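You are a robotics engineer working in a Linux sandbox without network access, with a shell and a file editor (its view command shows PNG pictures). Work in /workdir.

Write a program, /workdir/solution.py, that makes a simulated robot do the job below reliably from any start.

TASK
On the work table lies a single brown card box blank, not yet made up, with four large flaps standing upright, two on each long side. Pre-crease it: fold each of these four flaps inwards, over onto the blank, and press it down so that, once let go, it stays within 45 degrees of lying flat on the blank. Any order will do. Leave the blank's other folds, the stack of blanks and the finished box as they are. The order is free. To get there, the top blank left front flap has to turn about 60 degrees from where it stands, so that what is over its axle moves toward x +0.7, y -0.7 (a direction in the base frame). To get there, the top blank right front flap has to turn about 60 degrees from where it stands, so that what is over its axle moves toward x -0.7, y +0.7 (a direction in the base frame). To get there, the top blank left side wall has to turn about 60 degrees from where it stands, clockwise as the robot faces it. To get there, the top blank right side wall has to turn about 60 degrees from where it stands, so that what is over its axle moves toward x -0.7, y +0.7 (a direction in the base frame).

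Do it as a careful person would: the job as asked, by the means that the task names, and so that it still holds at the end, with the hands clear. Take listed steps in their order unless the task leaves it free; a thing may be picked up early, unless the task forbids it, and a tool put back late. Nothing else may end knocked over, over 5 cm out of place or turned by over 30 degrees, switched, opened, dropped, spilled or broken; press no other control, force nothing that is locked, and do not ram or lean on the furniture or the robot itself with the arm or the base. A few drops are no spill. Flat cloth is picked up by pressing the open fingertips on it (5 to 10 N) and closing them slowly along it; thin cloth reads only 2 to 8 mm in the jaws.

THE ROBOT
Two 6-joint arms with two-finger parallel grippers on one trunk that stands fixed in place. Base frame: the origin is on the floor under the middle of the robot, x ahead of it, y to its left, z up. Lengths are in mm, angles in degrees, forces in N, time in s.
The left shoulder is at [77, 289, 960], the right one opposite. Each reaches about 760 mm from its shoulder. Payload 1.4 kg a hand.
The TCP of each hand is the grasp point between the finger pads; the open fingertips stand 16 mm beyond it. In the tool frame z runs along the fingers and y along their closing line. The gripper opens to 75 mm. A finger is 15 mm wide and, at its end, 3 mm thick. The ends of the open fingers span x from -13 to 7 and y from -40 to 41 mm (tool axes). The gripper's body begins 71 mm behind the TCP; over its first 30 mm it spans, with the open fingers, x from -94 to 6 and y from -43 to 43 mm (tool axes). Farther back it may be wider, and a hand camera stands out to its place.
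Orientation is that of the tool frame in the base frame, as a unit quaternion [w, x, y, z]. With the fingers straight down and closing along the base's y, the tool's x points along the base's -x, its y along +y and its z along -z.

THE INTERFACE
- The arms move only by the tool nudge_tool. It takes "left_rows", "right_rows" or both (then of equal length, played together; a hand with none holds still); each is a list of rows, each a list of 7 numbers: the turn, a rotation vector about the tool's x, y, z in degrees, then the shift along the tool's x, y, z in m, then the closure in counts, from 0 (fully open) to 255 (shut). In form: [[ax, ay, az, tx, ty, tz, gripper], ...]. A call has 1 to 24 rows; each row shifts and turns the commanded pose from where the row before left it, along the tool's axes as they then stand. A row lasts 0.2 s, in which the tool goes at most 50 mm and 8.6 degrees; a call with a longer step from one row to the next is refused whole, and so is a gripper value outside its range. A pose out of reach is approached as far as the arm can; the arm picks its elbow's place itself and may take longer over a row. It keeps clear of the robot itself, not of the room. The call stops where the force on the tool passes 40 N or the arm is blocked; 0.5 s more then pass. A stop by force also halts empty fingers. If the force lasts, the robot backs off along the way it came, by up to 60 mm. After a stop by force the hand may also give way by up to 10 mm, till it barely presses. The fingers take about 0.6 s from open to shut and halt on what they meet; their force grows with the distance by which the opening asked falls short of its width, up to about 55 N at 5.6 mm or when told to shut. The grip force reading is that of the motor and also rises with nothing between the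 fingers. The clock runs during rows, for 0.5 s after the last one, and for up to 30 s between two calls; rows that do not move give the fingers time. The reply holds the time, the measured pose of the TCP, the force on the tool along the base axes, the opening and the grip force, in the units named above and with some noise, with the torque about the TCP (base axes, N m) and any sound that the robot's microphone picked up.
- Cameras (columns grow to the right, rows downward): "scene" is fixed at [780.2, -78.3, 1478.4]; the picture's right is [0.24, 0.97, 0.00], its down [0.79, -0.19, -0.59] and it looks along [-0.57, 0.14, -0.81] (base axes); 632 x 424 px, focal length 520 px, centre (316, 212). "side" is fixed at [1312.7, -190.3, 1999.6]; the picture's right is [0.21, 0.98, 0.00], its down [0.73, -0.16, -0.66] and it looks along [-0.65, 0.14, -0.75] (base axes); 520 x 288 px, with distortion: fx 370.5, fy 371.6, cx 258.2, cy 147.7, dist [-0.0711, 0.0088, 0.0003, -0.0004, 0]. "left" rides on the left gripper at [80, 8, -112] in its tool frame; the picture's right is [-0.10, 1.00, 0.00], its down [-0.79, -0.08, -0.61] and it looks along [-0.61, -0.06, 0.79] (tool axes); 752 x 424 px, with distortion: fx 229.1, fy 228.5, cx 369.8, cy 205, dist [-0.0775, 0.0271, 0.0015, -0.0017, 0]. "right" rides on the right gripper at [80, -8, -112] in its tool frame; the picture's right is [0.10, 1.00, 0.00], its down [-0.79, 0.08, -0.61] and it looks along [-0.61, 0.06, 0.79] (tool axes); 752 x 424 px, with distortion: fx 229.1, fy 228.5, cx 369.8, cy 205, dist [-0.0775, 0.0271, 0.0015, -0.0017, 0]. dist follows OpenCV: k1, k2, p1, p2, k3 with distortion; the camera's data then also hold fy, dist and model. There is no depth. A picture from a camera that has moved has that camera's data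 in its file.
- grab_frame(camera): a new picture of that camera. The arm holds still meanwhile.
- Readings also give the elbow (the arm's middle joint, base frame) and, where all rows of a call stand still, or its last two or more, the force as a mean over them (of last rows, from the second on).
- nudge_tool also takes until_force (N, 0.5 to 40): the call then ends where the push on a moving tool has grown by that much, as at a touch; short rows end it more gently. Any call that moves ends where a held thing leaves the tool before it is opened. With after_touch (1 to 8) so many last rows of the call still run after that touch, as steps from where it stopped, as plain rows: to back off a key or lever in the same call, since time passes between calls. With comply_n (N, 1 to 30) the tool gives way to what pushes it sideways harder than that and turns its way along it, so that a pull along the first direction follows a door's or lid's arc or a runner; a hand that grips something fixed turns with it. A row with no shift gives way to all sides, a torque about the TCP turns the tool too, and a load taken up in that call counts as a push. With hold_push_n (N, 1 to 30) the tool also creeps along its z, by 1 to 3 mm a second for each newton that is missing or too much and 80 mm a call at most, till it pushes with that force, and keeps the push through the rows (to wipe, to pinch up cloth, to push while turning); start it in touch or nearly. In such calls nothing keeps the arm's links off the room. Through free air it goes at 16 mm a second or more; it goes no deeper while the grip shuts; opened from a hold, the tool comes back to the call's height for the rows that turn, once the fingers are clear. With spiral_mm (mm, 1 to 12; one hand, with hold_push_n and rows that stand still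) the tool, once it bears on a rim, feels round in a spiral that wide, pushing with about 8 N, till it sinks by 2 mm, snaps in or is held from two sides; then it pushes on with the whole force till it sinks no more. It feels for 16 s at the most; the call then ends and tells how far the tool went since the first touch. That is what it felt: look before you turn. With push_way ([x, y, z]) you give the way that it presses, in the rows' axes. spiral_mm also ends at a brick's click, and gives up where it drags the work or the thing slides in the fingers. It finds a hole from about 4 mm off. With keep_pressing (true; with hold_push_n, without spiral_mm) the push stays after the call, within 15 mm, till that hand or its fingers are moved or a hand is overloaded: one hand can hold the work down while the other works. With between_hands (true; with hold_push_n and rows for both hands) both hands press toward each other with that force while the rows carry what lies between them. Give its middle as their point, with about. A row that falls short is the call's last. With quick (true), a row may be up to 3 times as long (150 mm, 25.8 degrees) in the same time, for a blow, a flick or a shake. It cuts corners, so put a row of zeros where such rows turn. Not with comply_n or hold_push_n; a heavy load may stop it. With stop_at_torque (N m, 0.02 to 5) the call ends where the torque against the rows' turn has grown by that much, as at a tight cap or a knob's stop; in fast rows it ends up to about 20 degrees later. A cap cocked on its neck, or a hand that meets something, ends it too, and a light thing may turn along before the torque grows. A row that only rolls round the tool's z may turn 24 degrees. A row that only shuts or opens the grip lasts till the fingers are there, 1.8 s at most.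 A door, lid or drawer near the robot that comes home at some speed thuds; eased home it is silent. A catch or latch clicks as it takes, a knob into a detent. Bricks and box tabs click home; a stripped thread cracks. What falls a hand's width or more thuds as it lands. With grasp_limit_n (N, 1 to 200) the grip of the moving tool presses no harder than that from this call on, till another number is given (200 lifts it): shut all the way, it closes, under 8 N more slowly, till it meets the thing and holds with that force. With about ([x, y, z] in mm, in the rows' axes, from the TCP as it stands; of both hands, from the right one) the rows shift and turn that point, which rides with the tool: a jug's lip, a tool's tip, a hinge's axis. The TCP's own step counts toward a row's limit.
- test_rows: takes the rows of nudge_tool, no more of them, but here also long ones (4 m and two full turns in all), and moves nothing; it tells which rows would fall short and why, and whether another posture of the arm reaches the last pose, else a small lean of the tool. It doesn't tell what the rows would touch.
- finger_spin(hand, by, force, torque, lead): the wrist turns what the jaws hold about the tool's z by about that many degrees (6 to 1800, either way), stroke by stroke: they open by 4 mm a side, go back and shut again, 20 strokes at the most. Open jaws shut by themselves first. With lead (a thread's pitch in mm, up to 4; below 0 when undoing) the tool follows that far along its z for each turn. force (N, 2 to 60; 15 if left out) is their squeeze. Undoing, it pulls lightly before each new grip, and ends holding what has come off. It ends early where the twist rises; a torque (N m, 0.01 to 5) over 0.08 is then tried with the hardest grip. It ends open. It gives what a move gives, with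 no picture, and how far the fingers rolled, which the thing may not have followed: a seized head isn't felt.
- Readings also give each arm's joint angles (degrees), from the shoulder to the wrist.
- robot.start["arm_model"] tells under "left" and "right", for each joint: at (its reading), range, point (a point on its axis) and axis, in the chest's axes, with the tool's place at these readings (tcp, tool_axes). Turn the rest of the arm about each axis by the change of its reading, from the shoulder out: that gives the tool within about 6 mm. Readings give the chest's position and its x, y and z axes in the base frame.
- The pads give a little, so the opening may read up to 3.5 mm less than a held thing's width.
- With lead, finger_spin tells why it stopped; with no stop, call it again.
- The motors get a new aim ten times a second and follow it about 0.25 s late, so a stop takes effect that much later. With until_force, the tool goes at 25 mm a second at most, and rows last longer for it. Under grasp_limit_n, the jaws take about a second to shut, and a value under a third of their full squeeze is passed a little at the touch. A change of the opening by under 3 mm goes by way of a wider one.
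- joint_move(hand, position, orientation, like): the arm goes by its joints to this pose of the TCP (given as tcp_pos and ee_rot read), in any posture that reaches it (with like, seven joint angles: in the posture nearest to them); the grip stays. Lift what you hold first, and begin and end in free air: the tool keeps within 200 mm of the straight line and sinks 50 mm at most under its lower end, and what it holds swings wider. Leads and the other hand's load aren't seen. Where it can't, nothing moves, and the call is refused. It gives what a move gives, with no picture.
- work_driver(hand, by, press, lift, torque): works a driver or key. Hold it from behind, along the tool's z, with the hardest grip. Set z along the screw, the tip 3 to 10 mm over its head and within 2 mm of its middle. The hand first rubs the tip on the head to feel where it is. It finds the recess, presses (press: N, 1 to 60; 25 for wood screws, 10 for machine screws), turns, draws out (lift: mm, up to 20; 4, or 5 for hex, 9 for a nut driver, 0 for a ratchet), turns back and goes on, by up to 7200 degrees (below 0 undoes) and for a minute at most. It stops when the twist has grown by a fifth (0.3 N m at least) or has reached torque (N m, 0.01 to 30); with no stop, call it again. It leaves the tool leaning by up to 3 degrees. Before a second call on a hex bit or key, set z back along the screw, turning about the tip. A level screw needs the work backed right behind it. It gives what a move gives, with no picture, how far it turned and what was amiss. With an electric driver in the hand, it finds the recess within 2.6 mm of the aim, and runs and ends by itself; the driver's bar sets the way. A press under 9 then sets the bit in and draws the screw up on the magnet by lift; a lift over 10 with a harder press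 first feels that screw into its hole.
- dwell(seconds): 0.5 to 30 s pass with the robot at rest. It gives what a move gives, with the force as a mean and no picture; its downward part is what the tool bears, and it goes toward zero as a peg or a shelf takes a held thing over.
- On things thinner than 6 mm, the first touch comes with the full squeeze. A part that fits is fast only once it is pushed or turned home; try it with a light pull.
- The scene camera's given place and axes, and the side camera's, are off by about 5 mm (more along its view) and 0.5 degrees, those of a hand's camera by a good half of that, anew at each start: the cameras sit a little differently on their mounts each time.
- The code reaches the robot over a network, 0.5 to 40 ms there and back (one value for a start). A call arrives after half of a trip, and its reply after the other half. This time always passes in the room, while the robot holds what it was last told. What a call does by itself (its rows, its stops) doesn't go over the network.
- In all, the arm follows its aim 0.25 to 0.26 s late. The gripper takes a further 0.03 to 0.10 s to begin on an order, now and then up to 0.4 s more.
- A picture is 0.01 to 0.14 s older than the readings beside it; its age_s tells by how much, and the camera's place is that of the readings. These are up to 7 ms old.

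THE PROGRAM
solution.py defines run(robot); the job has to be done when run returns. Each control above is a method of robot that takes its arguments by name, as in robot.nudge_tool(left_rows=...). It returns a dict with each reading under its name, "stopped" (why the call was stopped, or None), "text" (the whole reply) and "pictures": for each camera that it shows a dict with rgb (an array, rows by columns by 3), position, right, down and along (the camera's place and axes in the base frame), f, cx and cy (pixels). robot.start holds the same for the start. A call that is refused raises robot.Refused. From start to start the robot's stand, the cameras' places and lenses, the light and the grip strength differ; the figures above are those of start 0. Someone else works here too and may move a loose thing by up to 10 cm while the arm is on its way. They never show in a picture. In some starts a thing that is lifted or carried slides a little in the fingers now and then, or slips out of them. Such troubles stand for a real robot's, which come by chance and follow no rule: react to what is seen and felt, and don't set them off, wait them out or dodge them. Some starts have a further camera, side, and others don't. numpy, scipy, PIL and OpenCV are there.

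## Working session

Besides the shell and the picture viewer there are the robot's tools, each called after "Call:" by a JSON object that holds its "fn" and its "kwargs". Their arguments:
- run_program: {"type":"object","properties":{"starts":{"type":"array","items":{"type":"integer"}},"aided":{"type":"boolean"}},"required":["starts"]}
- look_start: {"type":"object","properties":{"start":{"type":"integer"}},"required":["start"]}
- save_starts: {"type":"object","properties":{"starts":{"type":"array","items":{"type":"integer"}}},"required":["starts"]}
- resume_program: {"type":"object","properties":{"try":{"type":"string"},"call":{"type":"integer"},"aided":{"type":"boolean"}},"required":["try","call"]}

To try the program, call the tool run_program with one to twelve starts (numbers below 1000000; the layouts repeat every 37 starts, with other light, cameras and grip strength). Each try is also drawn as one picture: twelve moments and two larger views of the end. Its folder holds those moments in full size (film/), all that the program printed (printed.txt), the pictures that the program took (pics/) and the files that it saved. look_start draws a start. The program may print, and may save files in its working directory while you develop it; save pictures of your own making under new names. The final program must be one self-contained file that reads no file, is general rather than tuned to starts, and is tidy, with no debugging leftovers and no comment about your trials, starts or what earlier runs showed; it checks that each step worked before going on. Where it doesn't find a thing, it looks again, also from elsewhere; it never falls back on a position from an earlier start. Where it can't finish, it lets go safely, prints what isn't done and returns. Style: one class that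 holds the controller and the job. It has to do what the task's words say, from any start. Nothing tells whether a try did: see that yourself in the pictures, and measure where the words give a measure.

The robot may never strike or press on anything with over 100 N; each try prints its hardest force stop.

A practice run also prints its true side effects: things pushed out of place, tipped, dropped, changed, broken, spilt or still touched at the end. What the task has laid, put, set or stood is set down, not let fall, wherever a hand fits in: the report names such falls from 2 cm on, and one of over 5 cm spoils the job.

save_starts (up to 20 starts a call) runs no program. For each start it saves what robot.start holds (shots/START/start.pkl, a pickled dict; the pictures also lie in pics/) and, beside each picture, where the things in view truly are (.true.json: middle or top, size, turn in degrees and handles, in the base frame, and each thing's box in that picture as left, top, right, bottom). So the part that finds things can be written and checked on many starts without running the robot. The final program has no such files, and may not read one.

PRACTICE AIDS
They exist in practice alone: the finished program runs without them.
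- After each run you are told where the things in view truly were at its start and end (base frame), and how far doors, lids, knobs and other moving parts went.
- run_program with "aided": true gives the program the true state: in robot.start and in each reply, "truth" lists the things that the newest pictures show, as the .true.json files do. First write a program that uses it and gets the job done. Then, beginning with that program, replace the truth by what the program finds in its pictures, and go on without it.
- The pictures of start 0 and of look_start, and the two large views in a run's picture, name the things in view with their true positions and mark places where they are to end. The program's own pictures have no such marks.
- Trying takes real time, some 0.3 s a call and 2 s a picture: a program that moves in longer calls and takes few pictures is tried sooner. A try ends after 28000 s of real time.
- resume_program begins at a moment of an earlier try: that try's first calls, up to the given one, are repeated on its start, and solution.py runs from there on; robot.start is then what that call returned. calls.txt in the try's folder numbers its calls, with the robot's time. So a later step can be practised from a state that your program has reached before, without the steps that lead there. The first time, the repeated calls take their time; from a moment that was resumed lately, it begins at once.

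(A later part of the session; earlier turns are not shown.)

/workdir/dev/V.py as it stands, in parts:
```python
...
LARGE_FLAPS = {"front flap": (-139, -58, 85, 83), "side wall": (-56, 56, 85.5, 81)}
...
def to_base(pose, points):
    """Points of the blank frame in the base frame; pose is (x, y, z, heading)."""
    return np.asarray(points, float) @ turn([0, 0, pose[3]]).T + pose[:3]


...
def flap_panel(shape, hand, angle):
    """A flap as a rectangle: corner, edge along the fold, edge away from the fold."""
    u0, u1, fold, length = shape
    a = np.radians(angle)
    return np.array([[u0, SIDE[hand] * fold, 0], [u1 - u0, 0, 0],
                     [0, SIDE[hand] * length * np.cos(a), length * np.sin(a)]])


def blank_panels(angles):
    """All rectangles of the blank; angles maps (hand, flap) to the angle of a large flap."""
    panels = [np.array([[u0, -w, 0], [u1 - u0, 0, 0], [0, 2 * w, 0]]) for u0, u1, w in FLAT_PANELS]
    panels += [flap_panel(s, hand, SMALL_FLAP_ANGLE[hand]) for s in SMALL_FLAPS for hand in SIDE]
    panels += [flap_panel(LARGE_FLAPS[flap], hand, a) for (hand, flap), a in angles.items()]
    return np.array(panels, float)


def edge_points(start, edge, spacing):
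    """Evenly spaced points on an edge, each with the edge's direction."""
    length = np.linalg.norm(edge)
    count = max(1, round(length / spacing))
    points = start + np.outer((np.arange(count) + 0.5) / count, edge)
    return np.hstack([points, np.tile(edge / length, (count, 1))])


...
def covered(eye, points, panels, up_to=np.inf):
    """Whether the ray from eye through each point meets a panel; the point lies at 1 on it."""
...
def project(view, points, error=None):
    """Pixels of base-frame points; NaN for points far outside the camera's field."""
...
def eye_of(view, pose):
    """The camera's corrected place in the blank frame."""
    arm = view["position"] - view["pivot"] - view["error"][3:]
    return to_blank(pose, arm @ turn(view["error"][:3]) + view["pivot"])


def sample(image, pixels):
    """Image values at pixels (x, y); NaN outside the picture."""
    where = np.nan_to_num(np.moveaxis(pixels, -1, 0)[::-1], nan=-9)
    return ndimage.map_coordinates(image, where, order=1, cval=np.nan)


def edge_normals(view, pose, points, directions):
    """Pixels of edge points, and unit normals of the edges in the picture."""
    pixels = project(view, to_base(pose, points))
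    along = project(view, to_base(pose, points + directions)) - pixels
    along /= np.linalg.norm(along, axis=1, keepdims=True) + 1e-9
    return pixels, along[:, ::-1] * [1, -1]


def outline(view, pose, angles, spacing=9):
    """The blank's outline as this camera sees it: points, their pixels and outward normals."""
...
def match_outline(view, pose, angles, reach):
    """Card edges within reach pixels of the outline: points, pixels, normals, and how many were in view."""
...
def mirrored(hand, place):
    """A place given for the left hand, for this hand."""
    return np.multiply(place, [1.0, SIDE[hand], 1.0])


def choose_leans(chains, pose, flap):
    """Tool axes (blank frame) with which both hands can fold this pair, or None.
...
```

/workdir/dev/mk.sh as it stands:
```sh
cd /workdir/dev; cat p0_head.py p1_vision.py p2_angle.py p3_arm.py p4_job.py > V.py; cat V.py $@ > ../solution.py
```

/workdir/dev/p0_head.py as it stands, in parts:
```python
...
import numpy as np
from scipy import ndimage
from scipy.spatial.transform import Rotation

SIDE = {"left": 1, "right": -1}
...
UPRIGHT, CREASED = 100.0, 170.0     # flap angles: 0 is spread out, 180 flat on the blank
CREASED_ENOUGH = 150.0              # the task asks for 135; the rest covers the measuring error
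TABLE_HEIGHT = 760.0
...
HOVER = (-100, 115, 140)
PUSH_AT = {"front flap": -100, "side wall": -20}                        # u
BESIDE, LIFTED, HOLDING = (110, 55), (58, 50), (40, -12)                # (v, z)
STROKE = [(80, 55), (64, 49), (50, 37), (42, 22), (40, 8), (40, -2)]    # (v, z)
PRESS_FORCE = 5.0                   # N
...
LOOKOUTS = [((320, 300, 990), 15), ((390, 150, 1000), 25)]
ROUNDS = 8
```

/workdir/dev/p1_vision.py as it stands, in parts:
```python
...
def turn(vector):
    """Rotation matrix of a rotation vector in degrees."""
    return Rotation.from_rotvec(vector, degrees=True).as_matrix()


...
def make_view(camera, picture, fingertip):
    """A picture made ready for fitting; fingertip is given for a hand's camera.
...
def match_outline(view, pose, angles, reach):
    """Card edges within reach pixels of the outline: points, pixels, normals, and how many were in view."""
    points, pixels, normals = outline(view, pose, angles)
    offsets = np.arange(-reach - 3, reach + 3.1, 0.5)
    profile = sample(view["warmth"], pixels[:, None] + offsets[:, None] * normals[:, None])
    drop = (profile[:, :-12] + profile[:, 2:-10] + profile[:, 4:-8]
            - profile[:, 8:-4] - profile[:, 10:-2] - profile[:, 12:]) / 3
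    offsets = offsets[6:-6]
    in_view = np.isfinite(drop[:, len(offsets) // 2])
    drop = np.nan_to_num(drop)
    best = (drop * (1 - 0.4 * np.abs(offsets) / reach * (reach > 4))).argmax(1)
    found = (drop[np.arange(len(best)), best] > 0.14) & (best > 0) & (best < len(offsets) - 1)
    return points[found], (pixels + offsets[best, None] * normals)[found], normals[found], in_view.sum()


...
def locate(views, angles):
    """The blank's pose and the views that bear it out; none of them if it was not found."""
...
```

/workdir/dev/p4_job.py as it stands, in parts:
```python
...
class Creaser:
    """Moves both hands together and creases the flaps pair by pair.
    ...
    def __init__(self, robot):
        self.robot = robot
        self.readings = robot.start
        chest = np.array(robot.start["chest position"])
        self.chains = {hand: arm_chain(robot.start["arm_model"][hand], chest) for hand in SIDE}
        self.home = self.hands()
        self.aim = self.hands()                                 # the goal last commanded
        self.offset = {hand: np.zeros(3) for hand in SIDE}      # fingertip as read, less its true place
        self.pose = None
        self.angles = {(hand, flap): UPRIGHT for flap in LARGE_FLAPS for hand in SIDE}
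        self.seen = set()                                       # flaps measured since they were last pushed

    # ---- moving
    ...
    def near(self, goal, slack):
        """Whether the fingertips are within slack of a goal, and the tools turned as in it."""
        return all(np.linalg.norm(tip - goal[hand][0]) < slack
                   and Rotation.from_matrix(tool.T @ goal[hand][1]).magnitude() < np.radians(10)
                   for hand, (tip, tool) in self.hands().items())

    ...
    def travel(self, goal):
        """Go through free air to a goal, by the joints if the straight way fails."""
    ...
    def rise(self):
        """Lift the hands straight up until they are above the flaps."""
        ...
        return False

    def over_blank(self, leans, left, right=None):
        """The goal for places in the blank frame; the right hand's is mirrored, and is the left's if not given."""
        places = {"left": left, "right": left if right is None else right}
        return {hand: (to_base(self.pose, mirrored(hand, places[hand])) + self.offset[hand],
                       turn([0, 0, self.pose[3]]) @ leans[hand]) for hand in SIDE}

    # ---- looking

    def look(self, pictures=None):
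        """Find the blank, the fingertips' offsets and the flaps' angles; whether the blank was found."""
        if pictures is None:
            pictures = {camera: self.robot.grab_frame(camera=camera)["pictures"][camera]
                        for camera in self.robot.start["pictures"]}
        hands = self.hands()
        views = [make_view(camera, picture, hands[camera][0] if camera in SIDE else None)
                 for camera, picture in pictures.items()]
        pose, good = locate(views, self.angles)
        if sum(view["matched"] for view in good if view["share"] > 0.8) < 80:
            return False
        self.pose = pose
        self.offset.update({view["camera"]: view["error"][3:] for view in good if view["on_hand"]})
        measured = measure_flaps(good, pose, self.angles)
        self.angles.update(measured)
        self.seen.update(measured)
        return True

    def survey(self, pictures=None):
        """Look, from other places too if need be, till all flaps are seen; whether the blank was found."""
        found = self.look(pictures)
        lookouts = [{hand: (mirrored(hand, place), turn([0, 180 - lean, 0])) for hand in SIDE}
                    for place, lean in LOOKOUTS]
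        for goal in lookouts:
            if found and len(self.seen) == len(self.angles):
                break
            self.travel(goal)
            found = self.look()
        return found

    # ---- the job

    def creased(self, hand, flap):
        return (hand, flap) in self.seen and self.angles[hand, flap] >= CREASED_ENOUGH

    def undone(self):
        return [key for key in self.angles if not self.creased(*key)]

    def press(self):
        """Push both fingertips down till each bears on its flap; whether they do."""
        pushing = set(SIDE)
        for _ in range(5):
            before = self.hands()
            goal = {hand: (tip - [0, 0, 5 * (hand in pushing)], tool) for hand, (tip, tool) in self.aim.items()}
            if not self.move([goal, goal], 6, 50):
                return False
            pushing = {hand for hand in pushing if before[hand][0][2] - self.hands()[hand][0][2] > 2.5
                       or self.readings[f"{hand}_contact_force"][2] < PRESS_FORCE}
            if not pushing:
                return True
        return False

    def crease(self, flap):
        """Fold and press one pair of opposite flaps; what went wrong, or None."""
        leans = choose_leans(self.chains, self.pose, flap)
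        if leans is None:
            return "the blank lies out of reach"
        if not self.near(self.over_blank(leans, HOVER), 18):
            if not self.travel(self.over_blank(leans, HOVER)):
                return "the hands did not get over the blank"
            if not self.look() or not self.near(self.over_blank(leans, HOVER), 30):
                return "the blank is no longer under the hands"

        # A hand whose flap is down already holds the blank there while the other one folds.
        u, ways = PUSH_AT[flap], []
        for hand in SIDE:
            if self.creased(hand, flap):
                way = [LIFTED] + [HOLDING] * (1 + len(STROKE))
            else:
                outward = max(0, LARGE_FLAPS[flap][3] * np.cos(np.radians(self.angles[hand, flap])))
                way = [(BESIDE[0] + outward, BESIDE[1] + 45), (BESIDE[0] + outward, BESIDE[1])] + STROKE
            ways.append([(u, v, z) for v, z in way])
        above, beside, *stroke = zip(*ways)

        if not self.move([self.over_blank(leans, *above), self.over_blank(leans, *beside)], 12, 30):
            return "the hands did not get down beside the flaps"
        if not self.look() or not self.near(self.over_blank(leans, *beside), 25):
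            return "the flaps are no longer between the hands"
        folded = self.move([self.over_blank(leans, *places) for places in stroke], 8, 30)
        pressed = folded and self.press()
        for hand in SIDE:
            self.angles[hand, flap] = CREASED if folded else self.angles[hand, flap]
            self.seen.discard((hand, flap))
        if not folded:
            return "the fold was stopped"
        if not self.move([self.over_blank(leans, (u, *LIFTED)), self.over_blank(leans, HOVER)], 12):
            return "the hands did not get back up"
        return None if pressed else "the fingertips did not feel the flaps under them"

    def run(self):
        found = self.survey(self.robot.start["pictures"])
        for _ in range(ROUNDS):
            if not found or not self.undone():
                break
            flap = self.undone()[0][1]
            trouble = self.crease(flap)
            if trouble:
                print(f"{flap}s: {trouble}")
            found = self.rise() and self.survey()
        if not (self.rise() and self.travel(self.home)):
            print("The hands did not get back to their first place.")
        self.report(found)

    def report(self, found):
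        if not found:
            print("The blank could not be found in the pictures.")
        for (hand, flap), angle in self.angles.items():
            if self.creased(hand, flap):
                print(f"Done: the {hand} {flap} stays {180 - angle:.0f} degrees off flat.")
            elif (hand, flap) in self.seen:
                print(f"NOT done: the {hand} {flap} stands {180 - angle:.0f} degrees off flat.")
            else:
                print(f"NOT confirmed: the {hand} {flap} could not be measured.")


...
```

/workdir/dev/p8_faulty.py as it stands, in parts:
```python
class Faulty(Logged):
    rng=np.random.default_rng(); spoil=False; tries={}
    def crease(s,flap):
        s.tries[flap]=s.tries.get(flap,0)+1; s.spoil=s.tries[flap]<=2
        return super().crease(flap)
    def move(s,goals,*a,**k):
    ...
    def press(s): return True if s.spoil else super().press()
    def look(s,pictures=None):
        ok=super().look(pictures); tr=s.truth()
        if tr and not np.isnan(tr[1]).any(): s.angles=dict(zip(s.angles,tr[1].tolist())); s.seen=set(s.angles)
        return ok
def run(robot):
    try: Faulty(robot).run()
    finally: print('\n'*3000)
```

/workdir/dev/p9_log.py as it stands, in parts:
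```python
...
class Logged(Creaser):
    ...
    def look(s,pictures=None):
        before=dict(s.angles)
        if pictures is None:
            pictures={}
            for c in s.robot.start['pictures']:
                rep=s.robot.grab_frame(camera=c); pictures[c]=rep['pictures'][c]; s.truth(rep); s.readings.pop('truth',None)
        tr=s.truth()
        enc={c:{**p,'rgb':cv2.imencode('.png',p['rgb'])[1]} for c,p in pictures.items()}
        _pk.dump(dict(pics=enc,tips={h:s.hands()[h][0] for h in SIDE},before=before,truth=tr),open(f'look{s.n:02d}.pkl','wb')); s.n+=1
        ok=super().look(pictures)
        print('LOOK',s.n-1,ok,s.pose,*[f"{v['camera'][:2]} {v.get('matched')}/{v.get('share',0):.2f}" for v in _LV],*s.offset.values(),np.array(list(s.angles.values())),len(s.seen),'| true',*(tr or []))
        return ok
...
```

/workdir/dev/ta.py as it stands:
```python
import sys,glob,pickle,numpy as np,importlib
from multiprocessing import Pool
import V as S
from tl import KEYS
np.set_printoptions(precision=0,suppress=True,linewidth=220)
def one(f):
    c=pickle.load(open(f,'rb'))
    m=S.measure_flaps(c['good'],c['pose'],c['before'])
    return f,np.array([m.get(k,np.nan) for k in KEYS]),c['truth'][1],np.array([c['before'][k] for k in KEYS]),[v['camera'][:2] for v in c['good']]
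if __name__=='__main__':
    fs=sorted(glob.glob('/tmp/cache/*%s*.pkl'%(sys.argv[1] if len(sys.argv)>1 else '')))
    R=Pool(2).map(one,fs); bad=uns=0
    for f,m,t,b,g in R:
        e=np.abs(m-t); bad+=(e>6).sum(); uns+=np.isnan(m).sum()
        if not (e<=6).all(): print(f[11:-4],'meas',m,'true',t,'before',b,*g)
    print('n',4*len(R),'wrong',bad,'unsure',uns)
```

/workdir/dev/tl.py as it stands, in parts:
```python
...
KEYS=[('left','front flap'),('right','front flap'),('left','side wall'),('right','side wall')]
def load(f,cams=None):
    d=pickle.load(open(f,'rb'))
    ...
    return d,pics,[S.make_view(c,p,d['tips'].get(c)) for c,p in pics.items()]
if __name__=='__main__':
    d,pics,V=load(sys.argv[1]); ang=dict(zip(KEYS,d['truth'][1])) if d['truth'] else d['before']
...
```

```bash
cd /workdir/dev; export OMP_NUM_THREADS=1; python3 tl.py ../runs/009_start11/look04.pkl 1 90
```

```text
[469.69 100.3  759.8   40.12] [('scene', 103, np.float64(1.01)), ('right', 107, np.float64(0.97)), ('left', 123, np.float64(0.95)), ('side', 141, np.float64(0.99))]
```

View /workdir/dev/a.png

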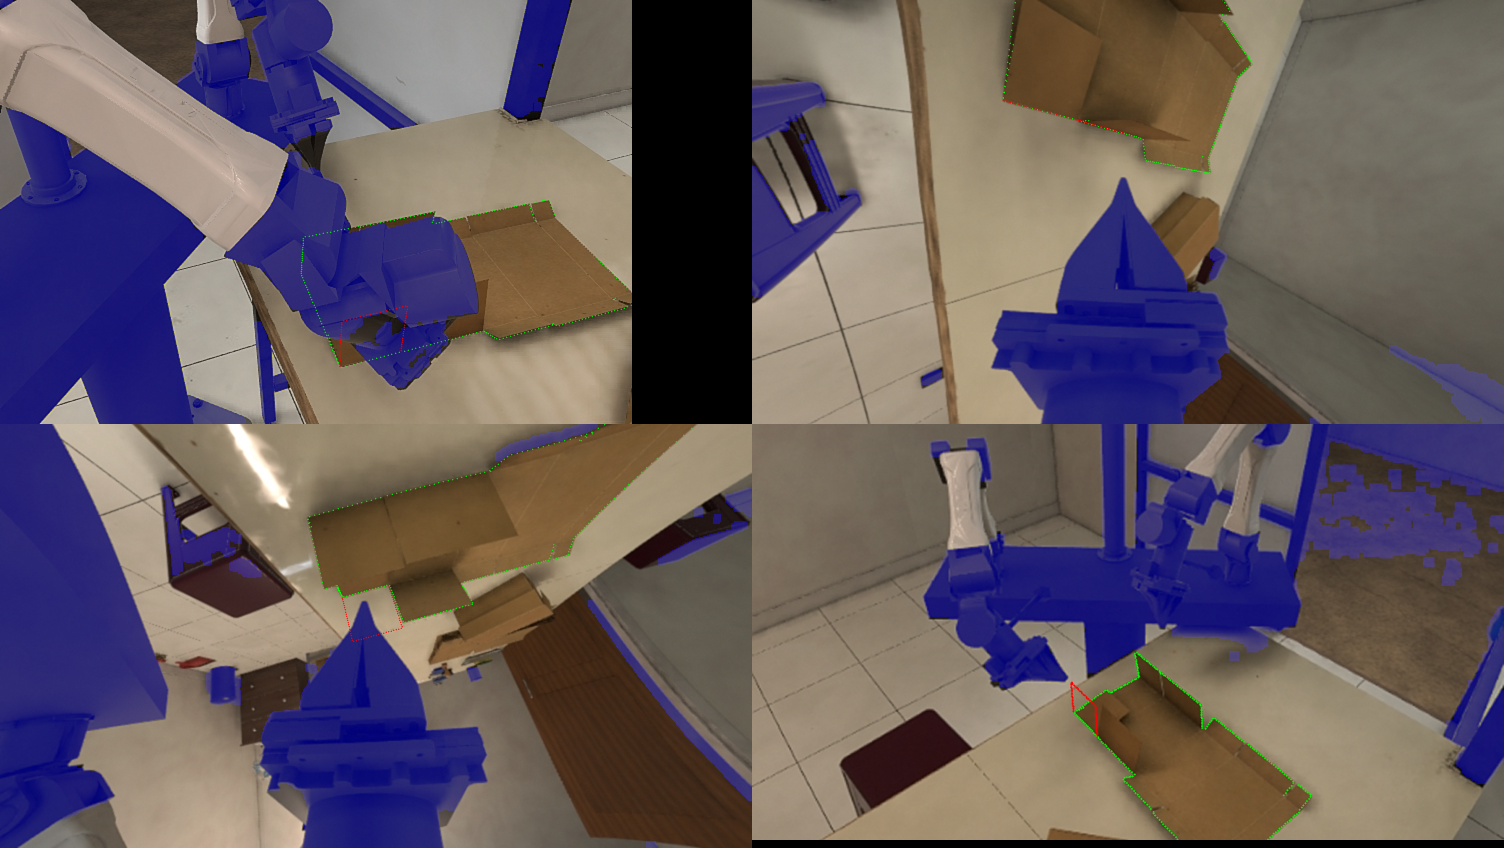

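```bash
cd /workdir/dev; export OMP_NUM_THREADS=1
cat > tb.py <<'E'
"""raw per-view features for each trial, cached"""
import sys,glob,pickle,numpy as np,cv2
from multiprocessing import Pool
import V as S
from V import *
from tl import KEYS
TR=np.arange(60.0,177.5,1.5)
def feats(views,pose,angles,key):
    others=blank_panels({k:a for k,a in angles.items() if k!=key})
    rims,ins=[],[]
    for angle in TR:
        c,a,o=flap_panel(LARGE_FLAPS[key[1]],key[0],angle)
        rims.append(np.vstack([edge_points(c+o,a,5),edge_points(c+0.3*o,0.7*o,10),edge_points(c+a+0.3*o,0.7*o,10)]))
        ins.append([c+i*a+j*o for i in (0.15,0.38,0.62,0.85) for j in (0.3,0.5,0.7,0.88)])
    n=len(rims[0]); rims=np.vstack(rims); ins=np.vstack(ins)
    out=[]
    for view in views:
        eye=eye_of(view,pose)
        px,nm=edge_normals(view,pose,rims[:,:3],rims[:,3:])
        across=px[:,None]+np.arange(-2.5,2.6)[:,None]*nm[:,None]
        light,warm=sample(view['light'],across),sample(view['warmth'],across)
        vis=~covered(eye,rims[:,:3],others,0.99)
        # distance to own hinge in picture
        hp,hn=edge_normals(view,pose,*np.split(edge_points(c,a,3),2,1))
        dh=np.nanmin(np.nan_to_num(np.linalg.norm(px[:,None]-hp,axis=2),nan=99),1)
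        _,op,on=outline(view,pose,{k:a for k,a in angles.items() if k!=key}|{key:180},3)
        do=np.nan_to_num(np.linalg.norm(px[:,None]-op,axis=2),nan=99).min(1) if len(op) else np.full(len(px),99.)
        _,mp,mn,_=match_outline(view,pose,angles,2.5)
        card,table=np.nanmedian(sample(view['warmth'],mp-5*mn)),np.nanmedian(sample(view['warmth'],mp+5*mn))
        ip=project(view,to_base(pose,ins))
        iw=(sample(view['warmth'],ip)-table)/(card-table)
        ivis=~covered(eye,ins,others,0.99)
        g=np.hypot(*[cv2.Sobel(view['light'],cv2.CV_32F,*d)/8 for d in((1,0),(0,1))])
        out.append(dict(cam=view['camera'],light=light.reshape(len(TR),n,6).astype('f4'),warm=warm.reshape(len(TR),n,6).astype('f4'),vis=vis.reshape(len(TR),n),dh=dh.reshape(len(TR),n).astype('f4'),do=do.reshape(len(TR),n).astype('f4'),iw=iw.reshape(len(TR),-1),ivis=ivis.reshape(len(TR),-1),ig=sample(g,ip).reshape(len(TR),-1)))
    return out
def one(f):
    c=pickle.load(open(f,'rb'))
    return [(f[11:-4],i,c['truth'][1][i],c['before'][k],feats(c['good'],c['pose'],c['before'],k)) for i,k in enumerate(KEYS)]
if __name__=='__main__':
    R=sum(Pool(2).map(one,sorted(glob.glob('/tmp/cache/*.pkl'))),[])
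    pickle.dump(R,open('/tmp/feats.pkl','wb'))
E
time python3 tb.py
cat > tc.py <<'E'
import pickle,numpy as np,itertools,warnings
warnings.simplefilter('ignore')
from tb import TR
R=pickle.load(open('/tmp/feats.pkl','rb'))
for r in R:
    for v in r[4]:
        l,w=v['light'],v['warm']
        v['step']=np.hypot(l[...,3:]-l[...,:-3],w[...,3:]-w[...,:-3])@[0.25,0.5,0.25]
        v['ridge']=np.maximum(0,np.minimum(l[...,0],l[...,5])-l[...,1:5].min(-1))+0*w.sum(-1)
def curve(F,sat=0.5,pw=0.5,base=0.4,dh=0,do=0,pen=0,ridge=0,ig=0):
    E=0
    for v in F:
        s=np.nan_to_num(np.clip(np.maximum(v['step'],ridge*v['ridge'])/sat,0,1)**pw-base)*v['vis']*(v['dh']>dh)*(v['do']>do)
        E=E+s.mean(1)-pen*((v['iw']<0.35)&v['ivis']).mean(1)-ig*(np.nan_to_num(np.clip(v['ig']/0.08,0,1)+0*v['iw'])*v['ivis']).mean(1)
    return E+np.zeros(len(TR))
def stats(**k):
    out=[]
    for n,i,t,b,F in R:
        E=curve(F,**k); good=E[np.abs(TR-t)<=5].max(); bad=E[np.abs(TR-t)>12].max()
        out.append((good,bad))
    return np.array(out)
if __name__=='__main__':
    def show(**k):
        o=stats(**k); m=o[:,0]-np.maximum(o[:,1],0)
        print(k,'neg',(m<=0).sum(),'ratio>0.7',(o[:,1]>0.7*o[:,0]).sum(),'pct margin',np.round(np.percentile(m,[1,3,10,50]),2),'good',np.round(np.percentile(o[:,0],[1,5,50]),2),'bad',np.round(np.percentile(o[:,1],[50,95,99]),2))
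    show()
    show(dh=4);show(dh=6);show(do=3);show(do=4);show(pen=0.5);show(pen=1)
    for sat,pw,base in ((0.5,0.5,0.4),(0.25,0.5,0.5),(0.25,1,0.3),(0.15,1,0.4),(0.15,1,0.5)):
        for dh,do in((5,0),(5,3)):
            show(sat=sat,pw=pw,base=base,dh=dh,do=do,pen=0.7)
E
time python3 tc.py
```

```text
{} neg 26 ratio>0.7 62 pct margin [-0.17 -0.01  0.24  0.8 ] good [0.17 0.42 1.04] bad [0.2  0.79 1.15]
{'dh': 4} neg 7 ratio>0.7 12 pct margin [0.01 0.19 0.39 0.9 ] good [0.17 0.42 1.01] bad [0.07 0.52 0.87]
{'dh': 6} neg 7 ratio>0.7 15 pct margin [0.01 0.18 0.39 0.89] good [0.17 0.41 0.99] bad [0.04 0.51 0.84]
{'do': 3} neg 4 ratio>0.7 5 pct margin [0.07 0.23 0.43 0.84] good [0.08 0.37 0.9 ] bad [-0.02  0.39  0.63]
{'do': 4} neg 4 ratio>0.7 7 pct margin [0.05 0.18 0.39 0.8 ] good [0.06 0.35 0.87] bad [-0.03  0.38  0.62]
{'pen': 0.5} neg 16 ratio>0.7 33 pct margin [-0.08  0.03  0.37  0.88] good [0.01 0.37 1.03] bad [0.05 0.69 1.04]
{'pen': 1} neg 20 ratio>0.7 26 pct margin [-0.22  0.01  0.38  0.91] good [-0.1   0.34  1.02] bad [0.   0.62 1.04]
{'sat': 0.5, 'pw': 0.5, 'base': 0.4, 'dh': 5, 'do': 0, 'pen': 0.7} neg 11 ratio>0.7 9 pct margin [-0.06  0.17  0.43  0.92] good [0.   0.35 0.99] bad [-0.06  0.5   0.83]
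{'sat': 0.5, 'pw': 0.5, 'base': 0.4, 'dh': 5, 'do': 3, 'pen': 0.7} neg 12 ratio>0.7 8 pct margin [-0.07  0.1   0.39  0.83] good [-0.03  0.26  0.87] bad [-0.13  0.35  0.63]
{'sat': 0.25, 'pw': 0.5, 'base': 0.5, 'dh': 5, 'do': 0, 'pen': 0.7} neg 10 ratio>0.7 8 pct margin [-0.01  0.21  0.45  0.92] good [0.05 0.43 1.06] bad [-0.01  0.54  0.86]
{'sat': 0.25, 'pw': 0.5, 'base': 0.5, 'dh': 5, 'do': 3, 'pen': 0.7} neg 12 ratio>0.7 10 pct margin [-0.02  0.12  0.43  0.84] good [-0.02  0.37  0.93] bad [-0.08  0.44  0.69]
{'sat': 0.25, 'pw': 1, 'base': 0.3, 'dh': 5, 'do': 0, 'pen': 0.7} neg 9 ratio>0.7 10 pct margin [-0.01  0.29  0.62  1.24] good [0.11 0.59 1.43] bad [0.07 0.76 1.24]
{'sat': 0.25, 'pw': 1, 'base': 0.3, 'dh': 5, 'do': 3, 'pen': 0.7} neg 8 ratio>0.7 12 pct margin [0.01 0.2  0.57 1.12] good [0.07 0.5  1.24] bad [-0.04  0.65  0.99]
{'sat': 0.15, 'pw': 1, 'base': 0.4, 'dh': 5, 'do': 0, 'pen': 0.7} neg 8 ratio>0.7 14 pct margin [0.01 0.29 0.56 1.17] good [0.14 0.59 1.39] bad [0.09 0.79 1.18]
{'sat': 0.15, 'pw': 1, 'base': 0.4, 'dh': 5, 'do': 3, 'pen': 0.7} neg 8 ratio>0.7 15 pct margin [0.   0.22 0.52 1.04] good [0.08 0.52 1.22] bad [0.01 0.67 0.98]
{'sat': 0.15, 'pw': 1, 'base': 0.5, 'dh': 5, 'do': 0, 'pen': 0.7} neg 8 ratio>0.7 8 pct margin [0.   0.24 0.49 1.  ] good [0.01 0.44 1.12] bad [-0.13  0.48  0.84]
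{'sat': 0.15, 'pw': 1, 'base': 0.5, 'dh': 5, 'do': 3, 'pen': 0.7} neg 11 ratio>0.7 6 pct margin [-0.02  0.13  0.44  0.91] good [-0.01  0.39  0.98] bad [-0.2   0.4   0.68]
real	2m36.901s
user	4m18.323s
sys	0m36.819s

real	0m14.046s
user	0m13.402s
sys	0m0.436s
```

```bash
cd /workdir/dev; export OMP_NUM_THREADS=1
cat > td.py <<'E'
from tc import *
def dec(lst=False,th=0.25,ra=0.7,**k):
    w=u=0; L=[]
    for n,i,t,b,F in R:
        E=curve(F,**k); best=TR[E.argmax()]; riv=E[np.abs(TR-best)>15].max()
        if E.max()>th and riv<ra*E.max():
            if abs(best-t)>6: w+=1; L.append(('WRONG',n,i,t,b,best,E.max(),riv,[v['cam'][:2] for v in F]))
        else: u+=1; L.append(('unsure',n,i,t,b,best,E.max(),riv,[v['cam'][:2] for v in F]))
    print(k,th,'wrong',w,'unsure',u)
    if lst:
        for l in L: print('  ',*[round(float(x),2) if isinstance(x,float) else x for x in l])
for sat,pw,base in ((0.5,0.5,0.4),(0.3,0.5,0.5),(0.25,1,0.3),(0.25,1,0.4),(0.2,1,0.4),(0.15,1,0.5)):
    for dh,do in((4,0),(0,3),(3,3),(4,2)):
        dec(sat=sat,pw=pw,base=base,dh=dh,do=do)
for r in (0.7,1): dec(sat=.25,pw=1,base=.3,dh=3,do=3,ridge=r)
for r in (0.2,0.4): dec(sat=.25,pw=1,base=.3,dh=3,do=3,ig=r)
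for r in (0.2,0.4): dec(sat=.25,pw=1,base=.3,dh=3,do=3,pen=r)
dec(True,sat=.25,pw=1,base=.3,dh=3,do=3)
E
time python3 td.py
```

```text
{'sat': 0.5, 'pw': 0.5, 'base': 0.4, 'dh': 4, 'do': 0} 0.25 wrong 4 unsure 16
{'sat': 0.5, 'pw': 0.5, 'base': 0.4, 'dh': 0, 'do': 3} 0.25 wrong 0 unsure 19
{'sat': 0.5, 'pw': 0.5, 'base': 0.4, 'dh': 3, 'do': 3} 0.25 wrong 0 unsure 19
{'sat': 0.5, 'pw': 0.5, 'base': 0.4, 'dh': 4, 'do': 2} 0.25 wrong 0 unsure 19
{'sat': 0.3, 'pw': 0.5, 'base': 0.5, 'dh': 4, 'do': 0} 0.25 wrong 3 unsure 16
{'sat': 0.3, 'pw': 0.5, 'base': 0.5, 'dh': 0, 'do': 3} 0.25 wrong 0 unsure 16
{'sat': 0.3, 'pw': 0.5, 'base': 0.5, 'dh': 3, 'do': 3} 0.25 wrong 0 unsure 16
{'sat': 0.3, 'pw': 0.5, 'base': 0.5, 'dh': 4, 'do': 2} 0.25 wrong 0 unsure 14
{'sat': 0.25, 'pw': 1, 'base': 0.3, 'dh': 4, 'do': 0} 0.25 wrong 5 unsure 11
{'sat': 0.25, 'pw': 1, 'base': 0.3, 'dh': 0, 'do': 3} 0.25 wrong 1 unsure 12
{'sat': 0.25, 'pw': 1, 'base': 0.3, 'dh': 3, 'do': 3} 0.25 wrong 1 unsure 12
{'sat': 0.25, 'pw': 1, 'base': 0.3, 'dh': 4, 'do': 2} 0.25 wrong 1 unsure 12
{'sat': 0.25, 'pw': 1, 'base': 0.4, 'dh': 4, 'do': 0} 0.25 wrong 5 unsure 13
{'sat': 0.25, 'pw': 1, 'base': 0.4, 'dh': 0, 'do': 3} 0.25 wrong 1 unsure 15
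{'sat': 0.25, 'pw': 1, 'base': 0.4, 'dh': 3, 'do': 3} 0.25 wrong 1 unsure 15
{'sat': 0.25, 'pw': 1, 'base': 0.4, 'dh': 4, 'do': 2} 0.25 wrong 1 unsure 13
{'sat': 0.2, 'pw': 1, 'base': 0.4, 'dh': 4, 'do': 0} 0.25 wrong 5 unsure 13
{'sat': 0.2, 'pw': 1, 'base': 0.4, 'dh': 0, 'do': 3} 0.25 wrong 1 unsure 12
{'sat': 0.2, 'pw': 1, 'base': 0.4, 'dh': 3, 'do': 3} 0.25 wrong 1 unsure 12
{'sat': 0.2, 'pw': 1, 'base': 0.4, 'dh': 4, 'do': 2} 0.25 wrong 1 unsure 12
{'sat': 0.15, 'pw': 1, 'base': 0.5, 'dh': 4, 'do': 0} 0.25 wrong 3 unsure 11
{'sat': 0.15, 'pw': 1, 'base': 0.5, 'dh': 0, 'do': 3} 0.25 wrong 1 unsure 14
{'sat': 0.15, 'pw': 1, 'base': 0.5, 'dh': 3, 'do': 3} 0.25 wrong 1 unsure 14
{'sat': 0.15, 'pw': 1, 'base': 0.5, 'dh': 4, 'do': 2} 0.25 wrong 1 unsure 12
{'sat': 0.25, 'pw': 1, 'base': 0.3, 'dh': 3, 'do': 3, 'ridge': 0.7} 0.25 wrong 1 unsure 12
{'sat': 0.25, 'pw': 1, 'base': 0.3, 'dh': 3, 'do': 3, 'ridge': 1} 0.25 wrong 1 unsure 12
{'sat': 0.25, 'pw': 1, 'base': 0.3, 'dh': 3, 'do': 3, 'ig': 0.2} 0.25 wrong 0 unsure 14
{'sat': 0.25, 'pw': 1, 'base': 0.3, 'dh': 3, 'do': 3, 'ig': 0.4} 0.25 wrong 1 unsure 27
{'sat': 0.25, 'pw': 1, 'base': 0.3, 'dh': 3, 'do': 3, 'pen': 0.2} 0.25 wrong 1 unsure 13
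{'sat': 0.25, 'pw': 1, 'base': 0.3, 'dh': 3, 'do': 3, 'pen': 0.4} 0.25 wrong 1 unsure 17
{'sat': 0.25, 'pw': 1, 'base': 0.3, 'dh': 3, 'do': 3} 0.25 wrong 1 unsure 12
   unsure 009_start11_look02_nos 0 99.8 99.8 97.5 0.12 0.08 ['sc', 'ri', 'le']
   unsure 009_start11_look02_nos 1 99.8 99.8 100.5 0.19 -0.04 ['sc', 'ri', 'le']
   unsure 009_start11_look03_all 1 169.5 170.0 168.0 0.24 -0.06 ['sc', 'ri', 'le', 'si']
   unsure 009_start11_look03_nos 0 100.2 170.0 100.5 0.14 -0.05 ['sc', 'ri', 'le']
   unsure 009_start11_look03_nos 1 169.5 170.0 168.0 0.05 -0.01 ['sc', 'ri', 'le']
   unsure 009_start11_look05_nos 0 100.2 100.2 100.5 0.52 0.42 ['sc', 'ri', 'le']
   unsure 009_start6_look03_nos 0 100.5 170.0 60.0 0.0 0.0 ['ri']
   unsure 009_start6_look03_nos 1 100.4 170.0 88.5 0.06 -0.03 ['ri']
   unsure 009_start6_look03_nos 2 100.0 99.9 132.0 0.14 0.0 ['ri']
   WRONG 009_start6_look03_nos 3 100.0 99.9 91.5 0.33 -0.08 ['ri']
   unsure 009_start9_look05_all 1 147.7 170.0 145.5 1.4 1.16 ['sc', 'ri', 'le', 'si']
   unsure 009_start9_look05_nos 1 147.7 170.0 145.5 0.93 0.86 ['sc', 'ri', 'le']
   unsure 009_start9_look06_nos 1 147.6 147.7 147.0 0.76 0.57 ['sc', 'ri', 'le']
real	0m24.928s
user	0m24.154s
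sys	0m0.520s
```

```bash
cd /workdir/dev; export OMP_NUM_THREADS=1
cat > p2_angle.py <<'E'


# ---------------------------------------------------------------- measuring the flaps

def flap_evidence(views, pose, angles, key, trials):
    """For each trial angle of one flap, how well the pictures show its three free edges there.

    Places hidden by other panels don't count, nor do those on the outline of the rest of the blank.
    """
    others = blank_panels({k: a for k, a in angles.items() if k != key})
    rims = []
    for angle in trials:
        corner, along, out = flap_panel(LARGE_FLAPS[key[1]], key[0], angle)
        rims += [edge_points(corner + out, along, 5), edge_points(corner + 0.3 * out, 0.7 * out, 10),
                 edge_points(corner + along + 0.3 * out, 0.7 * out, 10)]
    points, directions = np.hsplit(np.vstack(rims), 2)
    evidence = np.zeros(len(points))
    for view in views:
        pixels, normals = edge_normals(view, pose, points, directions)
        across = pixels[:, None] + np.arange(-2.5, 2.6)[:, None] * normals[:, None]
        light, warmth = sample(view["light"], across), sample(view["warmth"], across)
        step = np.hypot(light[:, 3:] - light[:, :-3], warmth[:, 3:] - warmth[:, :-3]) @ [0.25, 0.5, 0.25]
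        strength = np.nan_to_num(np.sqrt(np.clip(step / 0.3, 0, 1)) - 0.5)
        rest = KDTree(outline(view, pose, angles | {key: 180}, 3)[1])
        telling = rest.query(np.nan_to_num(pixels))[0] > 3
        evidence += strength * (telling & ~covered(eye_of(view, pose), points, others, 0.99))
    return evidence.reshape(len(trials), -1).mean(1)


def measure_flaps(views, pose, angles, keys):
    """The angles of those of these flaps that the pictures show clearly.

    Each is measured twice, since flaps hide one another.
    """
    trials = np.arange(60.0, 177.5, 1.5)
    measured = {}
    for key in list(keys) * 2:
        evidence = flap_evidence(views, pose, angles | measured, key, trials)
        best = trials[evidence.argmax()]
        rival = evidence[np.abs(trials - best) > 15].max()
        measured.pop(key, None)
        if evidence.max() > 0.25 and rival < 0.7 * evidence.max():
            measured[key] = best
    return measured
E
python3 - <<'E'
import re
p=open('p0_head.py').read()
p=p.replace("from scipy import ndimage\n","from scipy import ndimage\nfrom scipy.spatial import KDTree\n")
p=p.replace("CREASED_ENOUGH = 150.0              # the task asks for 135; the rest covers the measuring error","CREASED_ENOUGH = 155.0              # the task asks for 135; a flap that was pressed stays well above this")
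p=p.replace("BESIDE, LIFTED, HOLDING = (110, 55), (58, 50), (40, -12)                # (v, z)","BESIDE, LIFTED, HOLDING = (110, 55), (58, 50), (40, -8)                 # (v, z)")
open('p0_head.py','w').write(p)
p=open('p1_vision.py').read()
p=p.replace("found = (drop[np.arange(len(best)), best] > 0.14) &","found = in_view & (drop[np.arange(len(best)), best] > 0.14) &")
open('p1_vision.py','w').write(p)
p=open('p4_job.py').read()
a=p.index("    # ---- looking"); 
p=p[:a]+'''    # ---- looking

    def look(self, pictures=None):
        """Find the blank and the fingertips' offsets; the views that show it, none if it was not found."""
        if pictures is None:
            pictures = {camera: self.robot.grab_frame(camera=camera)["pictures"][camera]
                        for camera in self.robot.start["pictures"]}
        hands = self.hands()
        views = [make_view(camera, picture, hands[camera][0] if camera in SIDE else None)
                 for camera, picture in pictures.items()]
        pose, good = locate(views, self.angles)
        if sum(view["matched"] for view in good if view["share"] > 0.8) < 80:
            return []
        self.pose = pose
        self.offset.update({view["camera"]: view["error"][3:] for view in good if view["on_hand"]})
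        return good

    def survey(self, pictures=None):
        """Find the blank and measure the pushed flaps, from other places too if need be; whether it was found."""
        lookouts = [{hand: (mirrored(hand, place), turn([0, 180 - lean, 0])) for hand in SIDE}
                    for place, lean in LOOKOUTS]
        found = False
        while True:
            views = self.look(pictures)
            if views:
                found = True
                measured = measure_flaps(views, self.pose, self.angles, sorted(self.pushed))
                self.angles.update(measured)
                self.unseen -= set(measured)
            if (found and not self.unseen) or not lookouts:
                return found
            self.travel(lookouts.pop(0))
            pictures = None

    # ---- the job

    def creased(self, hand, flap):
        return (hand, flap) not in self.unseen and self.angles[hand, flap] >= CREASED_ENOUGH

    def press(self):
        """Push both fingertips down till each bears on its flap; whether they do."""
        pushing = set(SIDE)
        for _ in range(5):
            before = self.hands()
            goal = {hand: (tip - [0, 0, 5 * (hand in pushing)], tool) for hand, (tip, tool) in self.aim.items()}
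            if not self.move([goal, goal], 6, 50):
                return False
            pushing = {hand for hand in pushing if before[hand][0][2] - self.hands()[hand][0][2] > 2.5
                       or self.readings[f"{hand}_contact_force"][2] < PRESS_FORCE}
            if not pushing:
                return True
        return False

    def way(self, hand, flap):
        """One fingertip's places in the blank frame: above its flap, ready, and through the stroke.

        A hand whose flap is down already holds the blank there while the other one folds.
        """
        if self.creased(hand, flap):
            places = [(HOLDING[0], LIFTED[1])] + [HOLDING] * (1 + len(STROKE))
        else:
            outward = max(0, LARGE_FLAPS[flap][3] * np.cos(np.radians(self.angles[hand, flap])))
            places = [(BESIDE[0] + outward, BESIDE[1] + 45), (BESIDE[0] + outward, BESIDE[1])] + STROKE
        return [(PUSH_AT[flap], v, z) for v, z in places]

    def crease(self, flap, leans):
        """Fold and press one pair of opposite flaps; what went wrong, or None."""
        if not self.near(self.over_blank(leans, HOVER), 18):
            if not self.travel(self.over_blank(leans, HOVER)):
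                return "the hands did not get over the blank"
            if not self.look() or not self.near(self.over_blank(leans, HOVER), 30):
                return "the blank is no longer under the hands"

        above, ready, *stroke = zip(*(self.way(hand, flap) for hand in SIDE))
        if not self.move([self.over_blank(leans, *above), self.over_blank(leans, *ready)], 12, 30):
            return "the hands did not get down beside the flaps"
        if not self.look() or not self.near(self.over_blank(leans, *ready), 25):
            return "the flaps are no longer between the hands"

        pair = {(hand, flap) for hand in SIDE}
        self.pushed |= pair
        self.unseen |= pair
        if not self.move([self.over_blank(leans, *places) for places in stroke], 8, 30):
            return "the fold was stopped"
        self.angles.update(dict.fromkeys(pair, CREASED))
        pressed = self.press()
        if not self.move([self.over_blank(leans, (PUSH_AT[flap], *LIFTED)), self.over_blank(leans, HOVER)], 12):
            return "the hands did not get back up"
        return None if pressed else "the fingertips did not feel the flaps under them"

    def crease_all(self):
        """Crease pair after pair till all four flaps are seen to stay down; why it gave up, or None."""
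        found = self.survey(self.robot.start["pictures"])
        for rounds_left in range(ROUNDS, -1, -1):
            undone = [flap for hand, flap in self.angles if not self.creased(hand, flap)]
            if not undone:
                return None
            if not found:
                return "the blank could not be found in the pictures"
            if not rounds_left:
                return f"the {undone[0]}s were not both seen to stay down"
            leans = choose_leans(self.chains, self.pose, undone[0])
            if leans is None:
                return "the blank lies out of reach"
            trouble = self.crease(undone[0], leans)
            if trouble:
                print(f"At the {undone[0]}s {trouble}; looking again.")
            if not self.rise():
                return "the hands could not be lifted"
            found = self.survey()

    def run(self):
        trouble = self.crease_all()
        if trouble:
            print(f"Gave up: {trouble}.")
        if not (self.rise() and self.travel(self.home)):
            print("The hands did not get back to their first place.")
        for (hand, flap), angle in self.angles.items():
            if self.creased(hand, flap):
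                print(f"Done: the {hand} {flap} stays {180 - angle:.0f} degrees off flat.")
            elif (hand, flap) in self.unseen:
                print(f"NOT confirmed: the {hand} {flap} was pushed but could not be measured.")
            else:
                print(f"NOT done: the {hand} {flap} stands about {180 - angle:.0f} degrees off flat.")


def run(robot):
    Creaser(robot).run()
'''
p=p.replace("        self.seen = set()                                       # flaps measured since they were last pushed\n",
"        self.pushed = set()                                     # flaps that a hand has pushed\n        self.unseen = set()                                     # those of them not measured since\n")
open('p4_job.py','w').write(p)
p=open('p9_log.py').read()
p=p.replace("print('LOOK',s.n-1,ok,","print('LOOK',s.n-1,bool(ok),").replace("len(s.seen)","len(s.unseen)")
p=p.replace("def run(robot):","    def survey(s,pictures=None):\n        ok=super().survey(pictures); print('SURVEY',ok,np.array(list(s.angles.values())),s.unseen); return ok\ndef run(robot):")
open('p9_log.py','w').write(p)
p=open('p8_faulty.py').read()
p=p.replace("def crease(s,flap):","def crease(s,flap,leans):").replace("super().crease(flap)","super().crease(flap,leans)")
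a=p.index("    def look("); b=p.index("def run(")
p=p[:a]+p[b:]
open('p8_faulty.py','w').write(p)
p=open('ta.py').read().replace("c['before'])\n","c['before'],KEYS)\n",1)
open('ta.py','w').write(p)
E
sh mk.sh; python3 ta.py
```

```text
009_start11_look02_nos meas [ nan  nan 100.  99.] true [100. 100. 100. 100.] before [100. 100. 100. 100.] sc ri le
009_start11_look03_nos meas [nan nan 99. 99.] true [100. 170. 100. 100.] before [170. 170. 100. 100.] sc ri le
009_start11_look04_nos meas [ nan  nan  99. 100.] true [100. 170. 100. 100.] before [100. 170. 100. 100.] sc ri le
009_start11_look05_all meas [100.  nan 100. 100.] true [100. 176. 100. 100.] before [100. 170. 100. 100.] sc ri le si
009_start1_look00_nos meas [100. 100.  nan  98.] true [100. 100. 100. 100.] before [100. 100. 100. 100.] sc ri le
009_start1_look02_nos meas [ nan  99. 100.  99.] true [100. 100. 100. 100.] before [100. 100. 100. 100.] sc ri le
009_start6_look03_nos meas [nan nan nan nan] true [100. 100. 100. 100.] before [170. 170. 100. 100.] ri
009_start9_look05_all meas [168.  nan  99. 100.] true [169. 148. 100. 100.] before [170. 170. 100. 100.] sc ri le si
009_start9_look05_nos meas [170.  nan  99. 100.] true [169. 148. 100. 100.] before [170. 170. 100. 100.] sc ri le
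n 720 wrong 0 unsure 15
```

```bash
cd /workdir/dev; sh mk.sh p9_log.py
```

```text
(no output)
```

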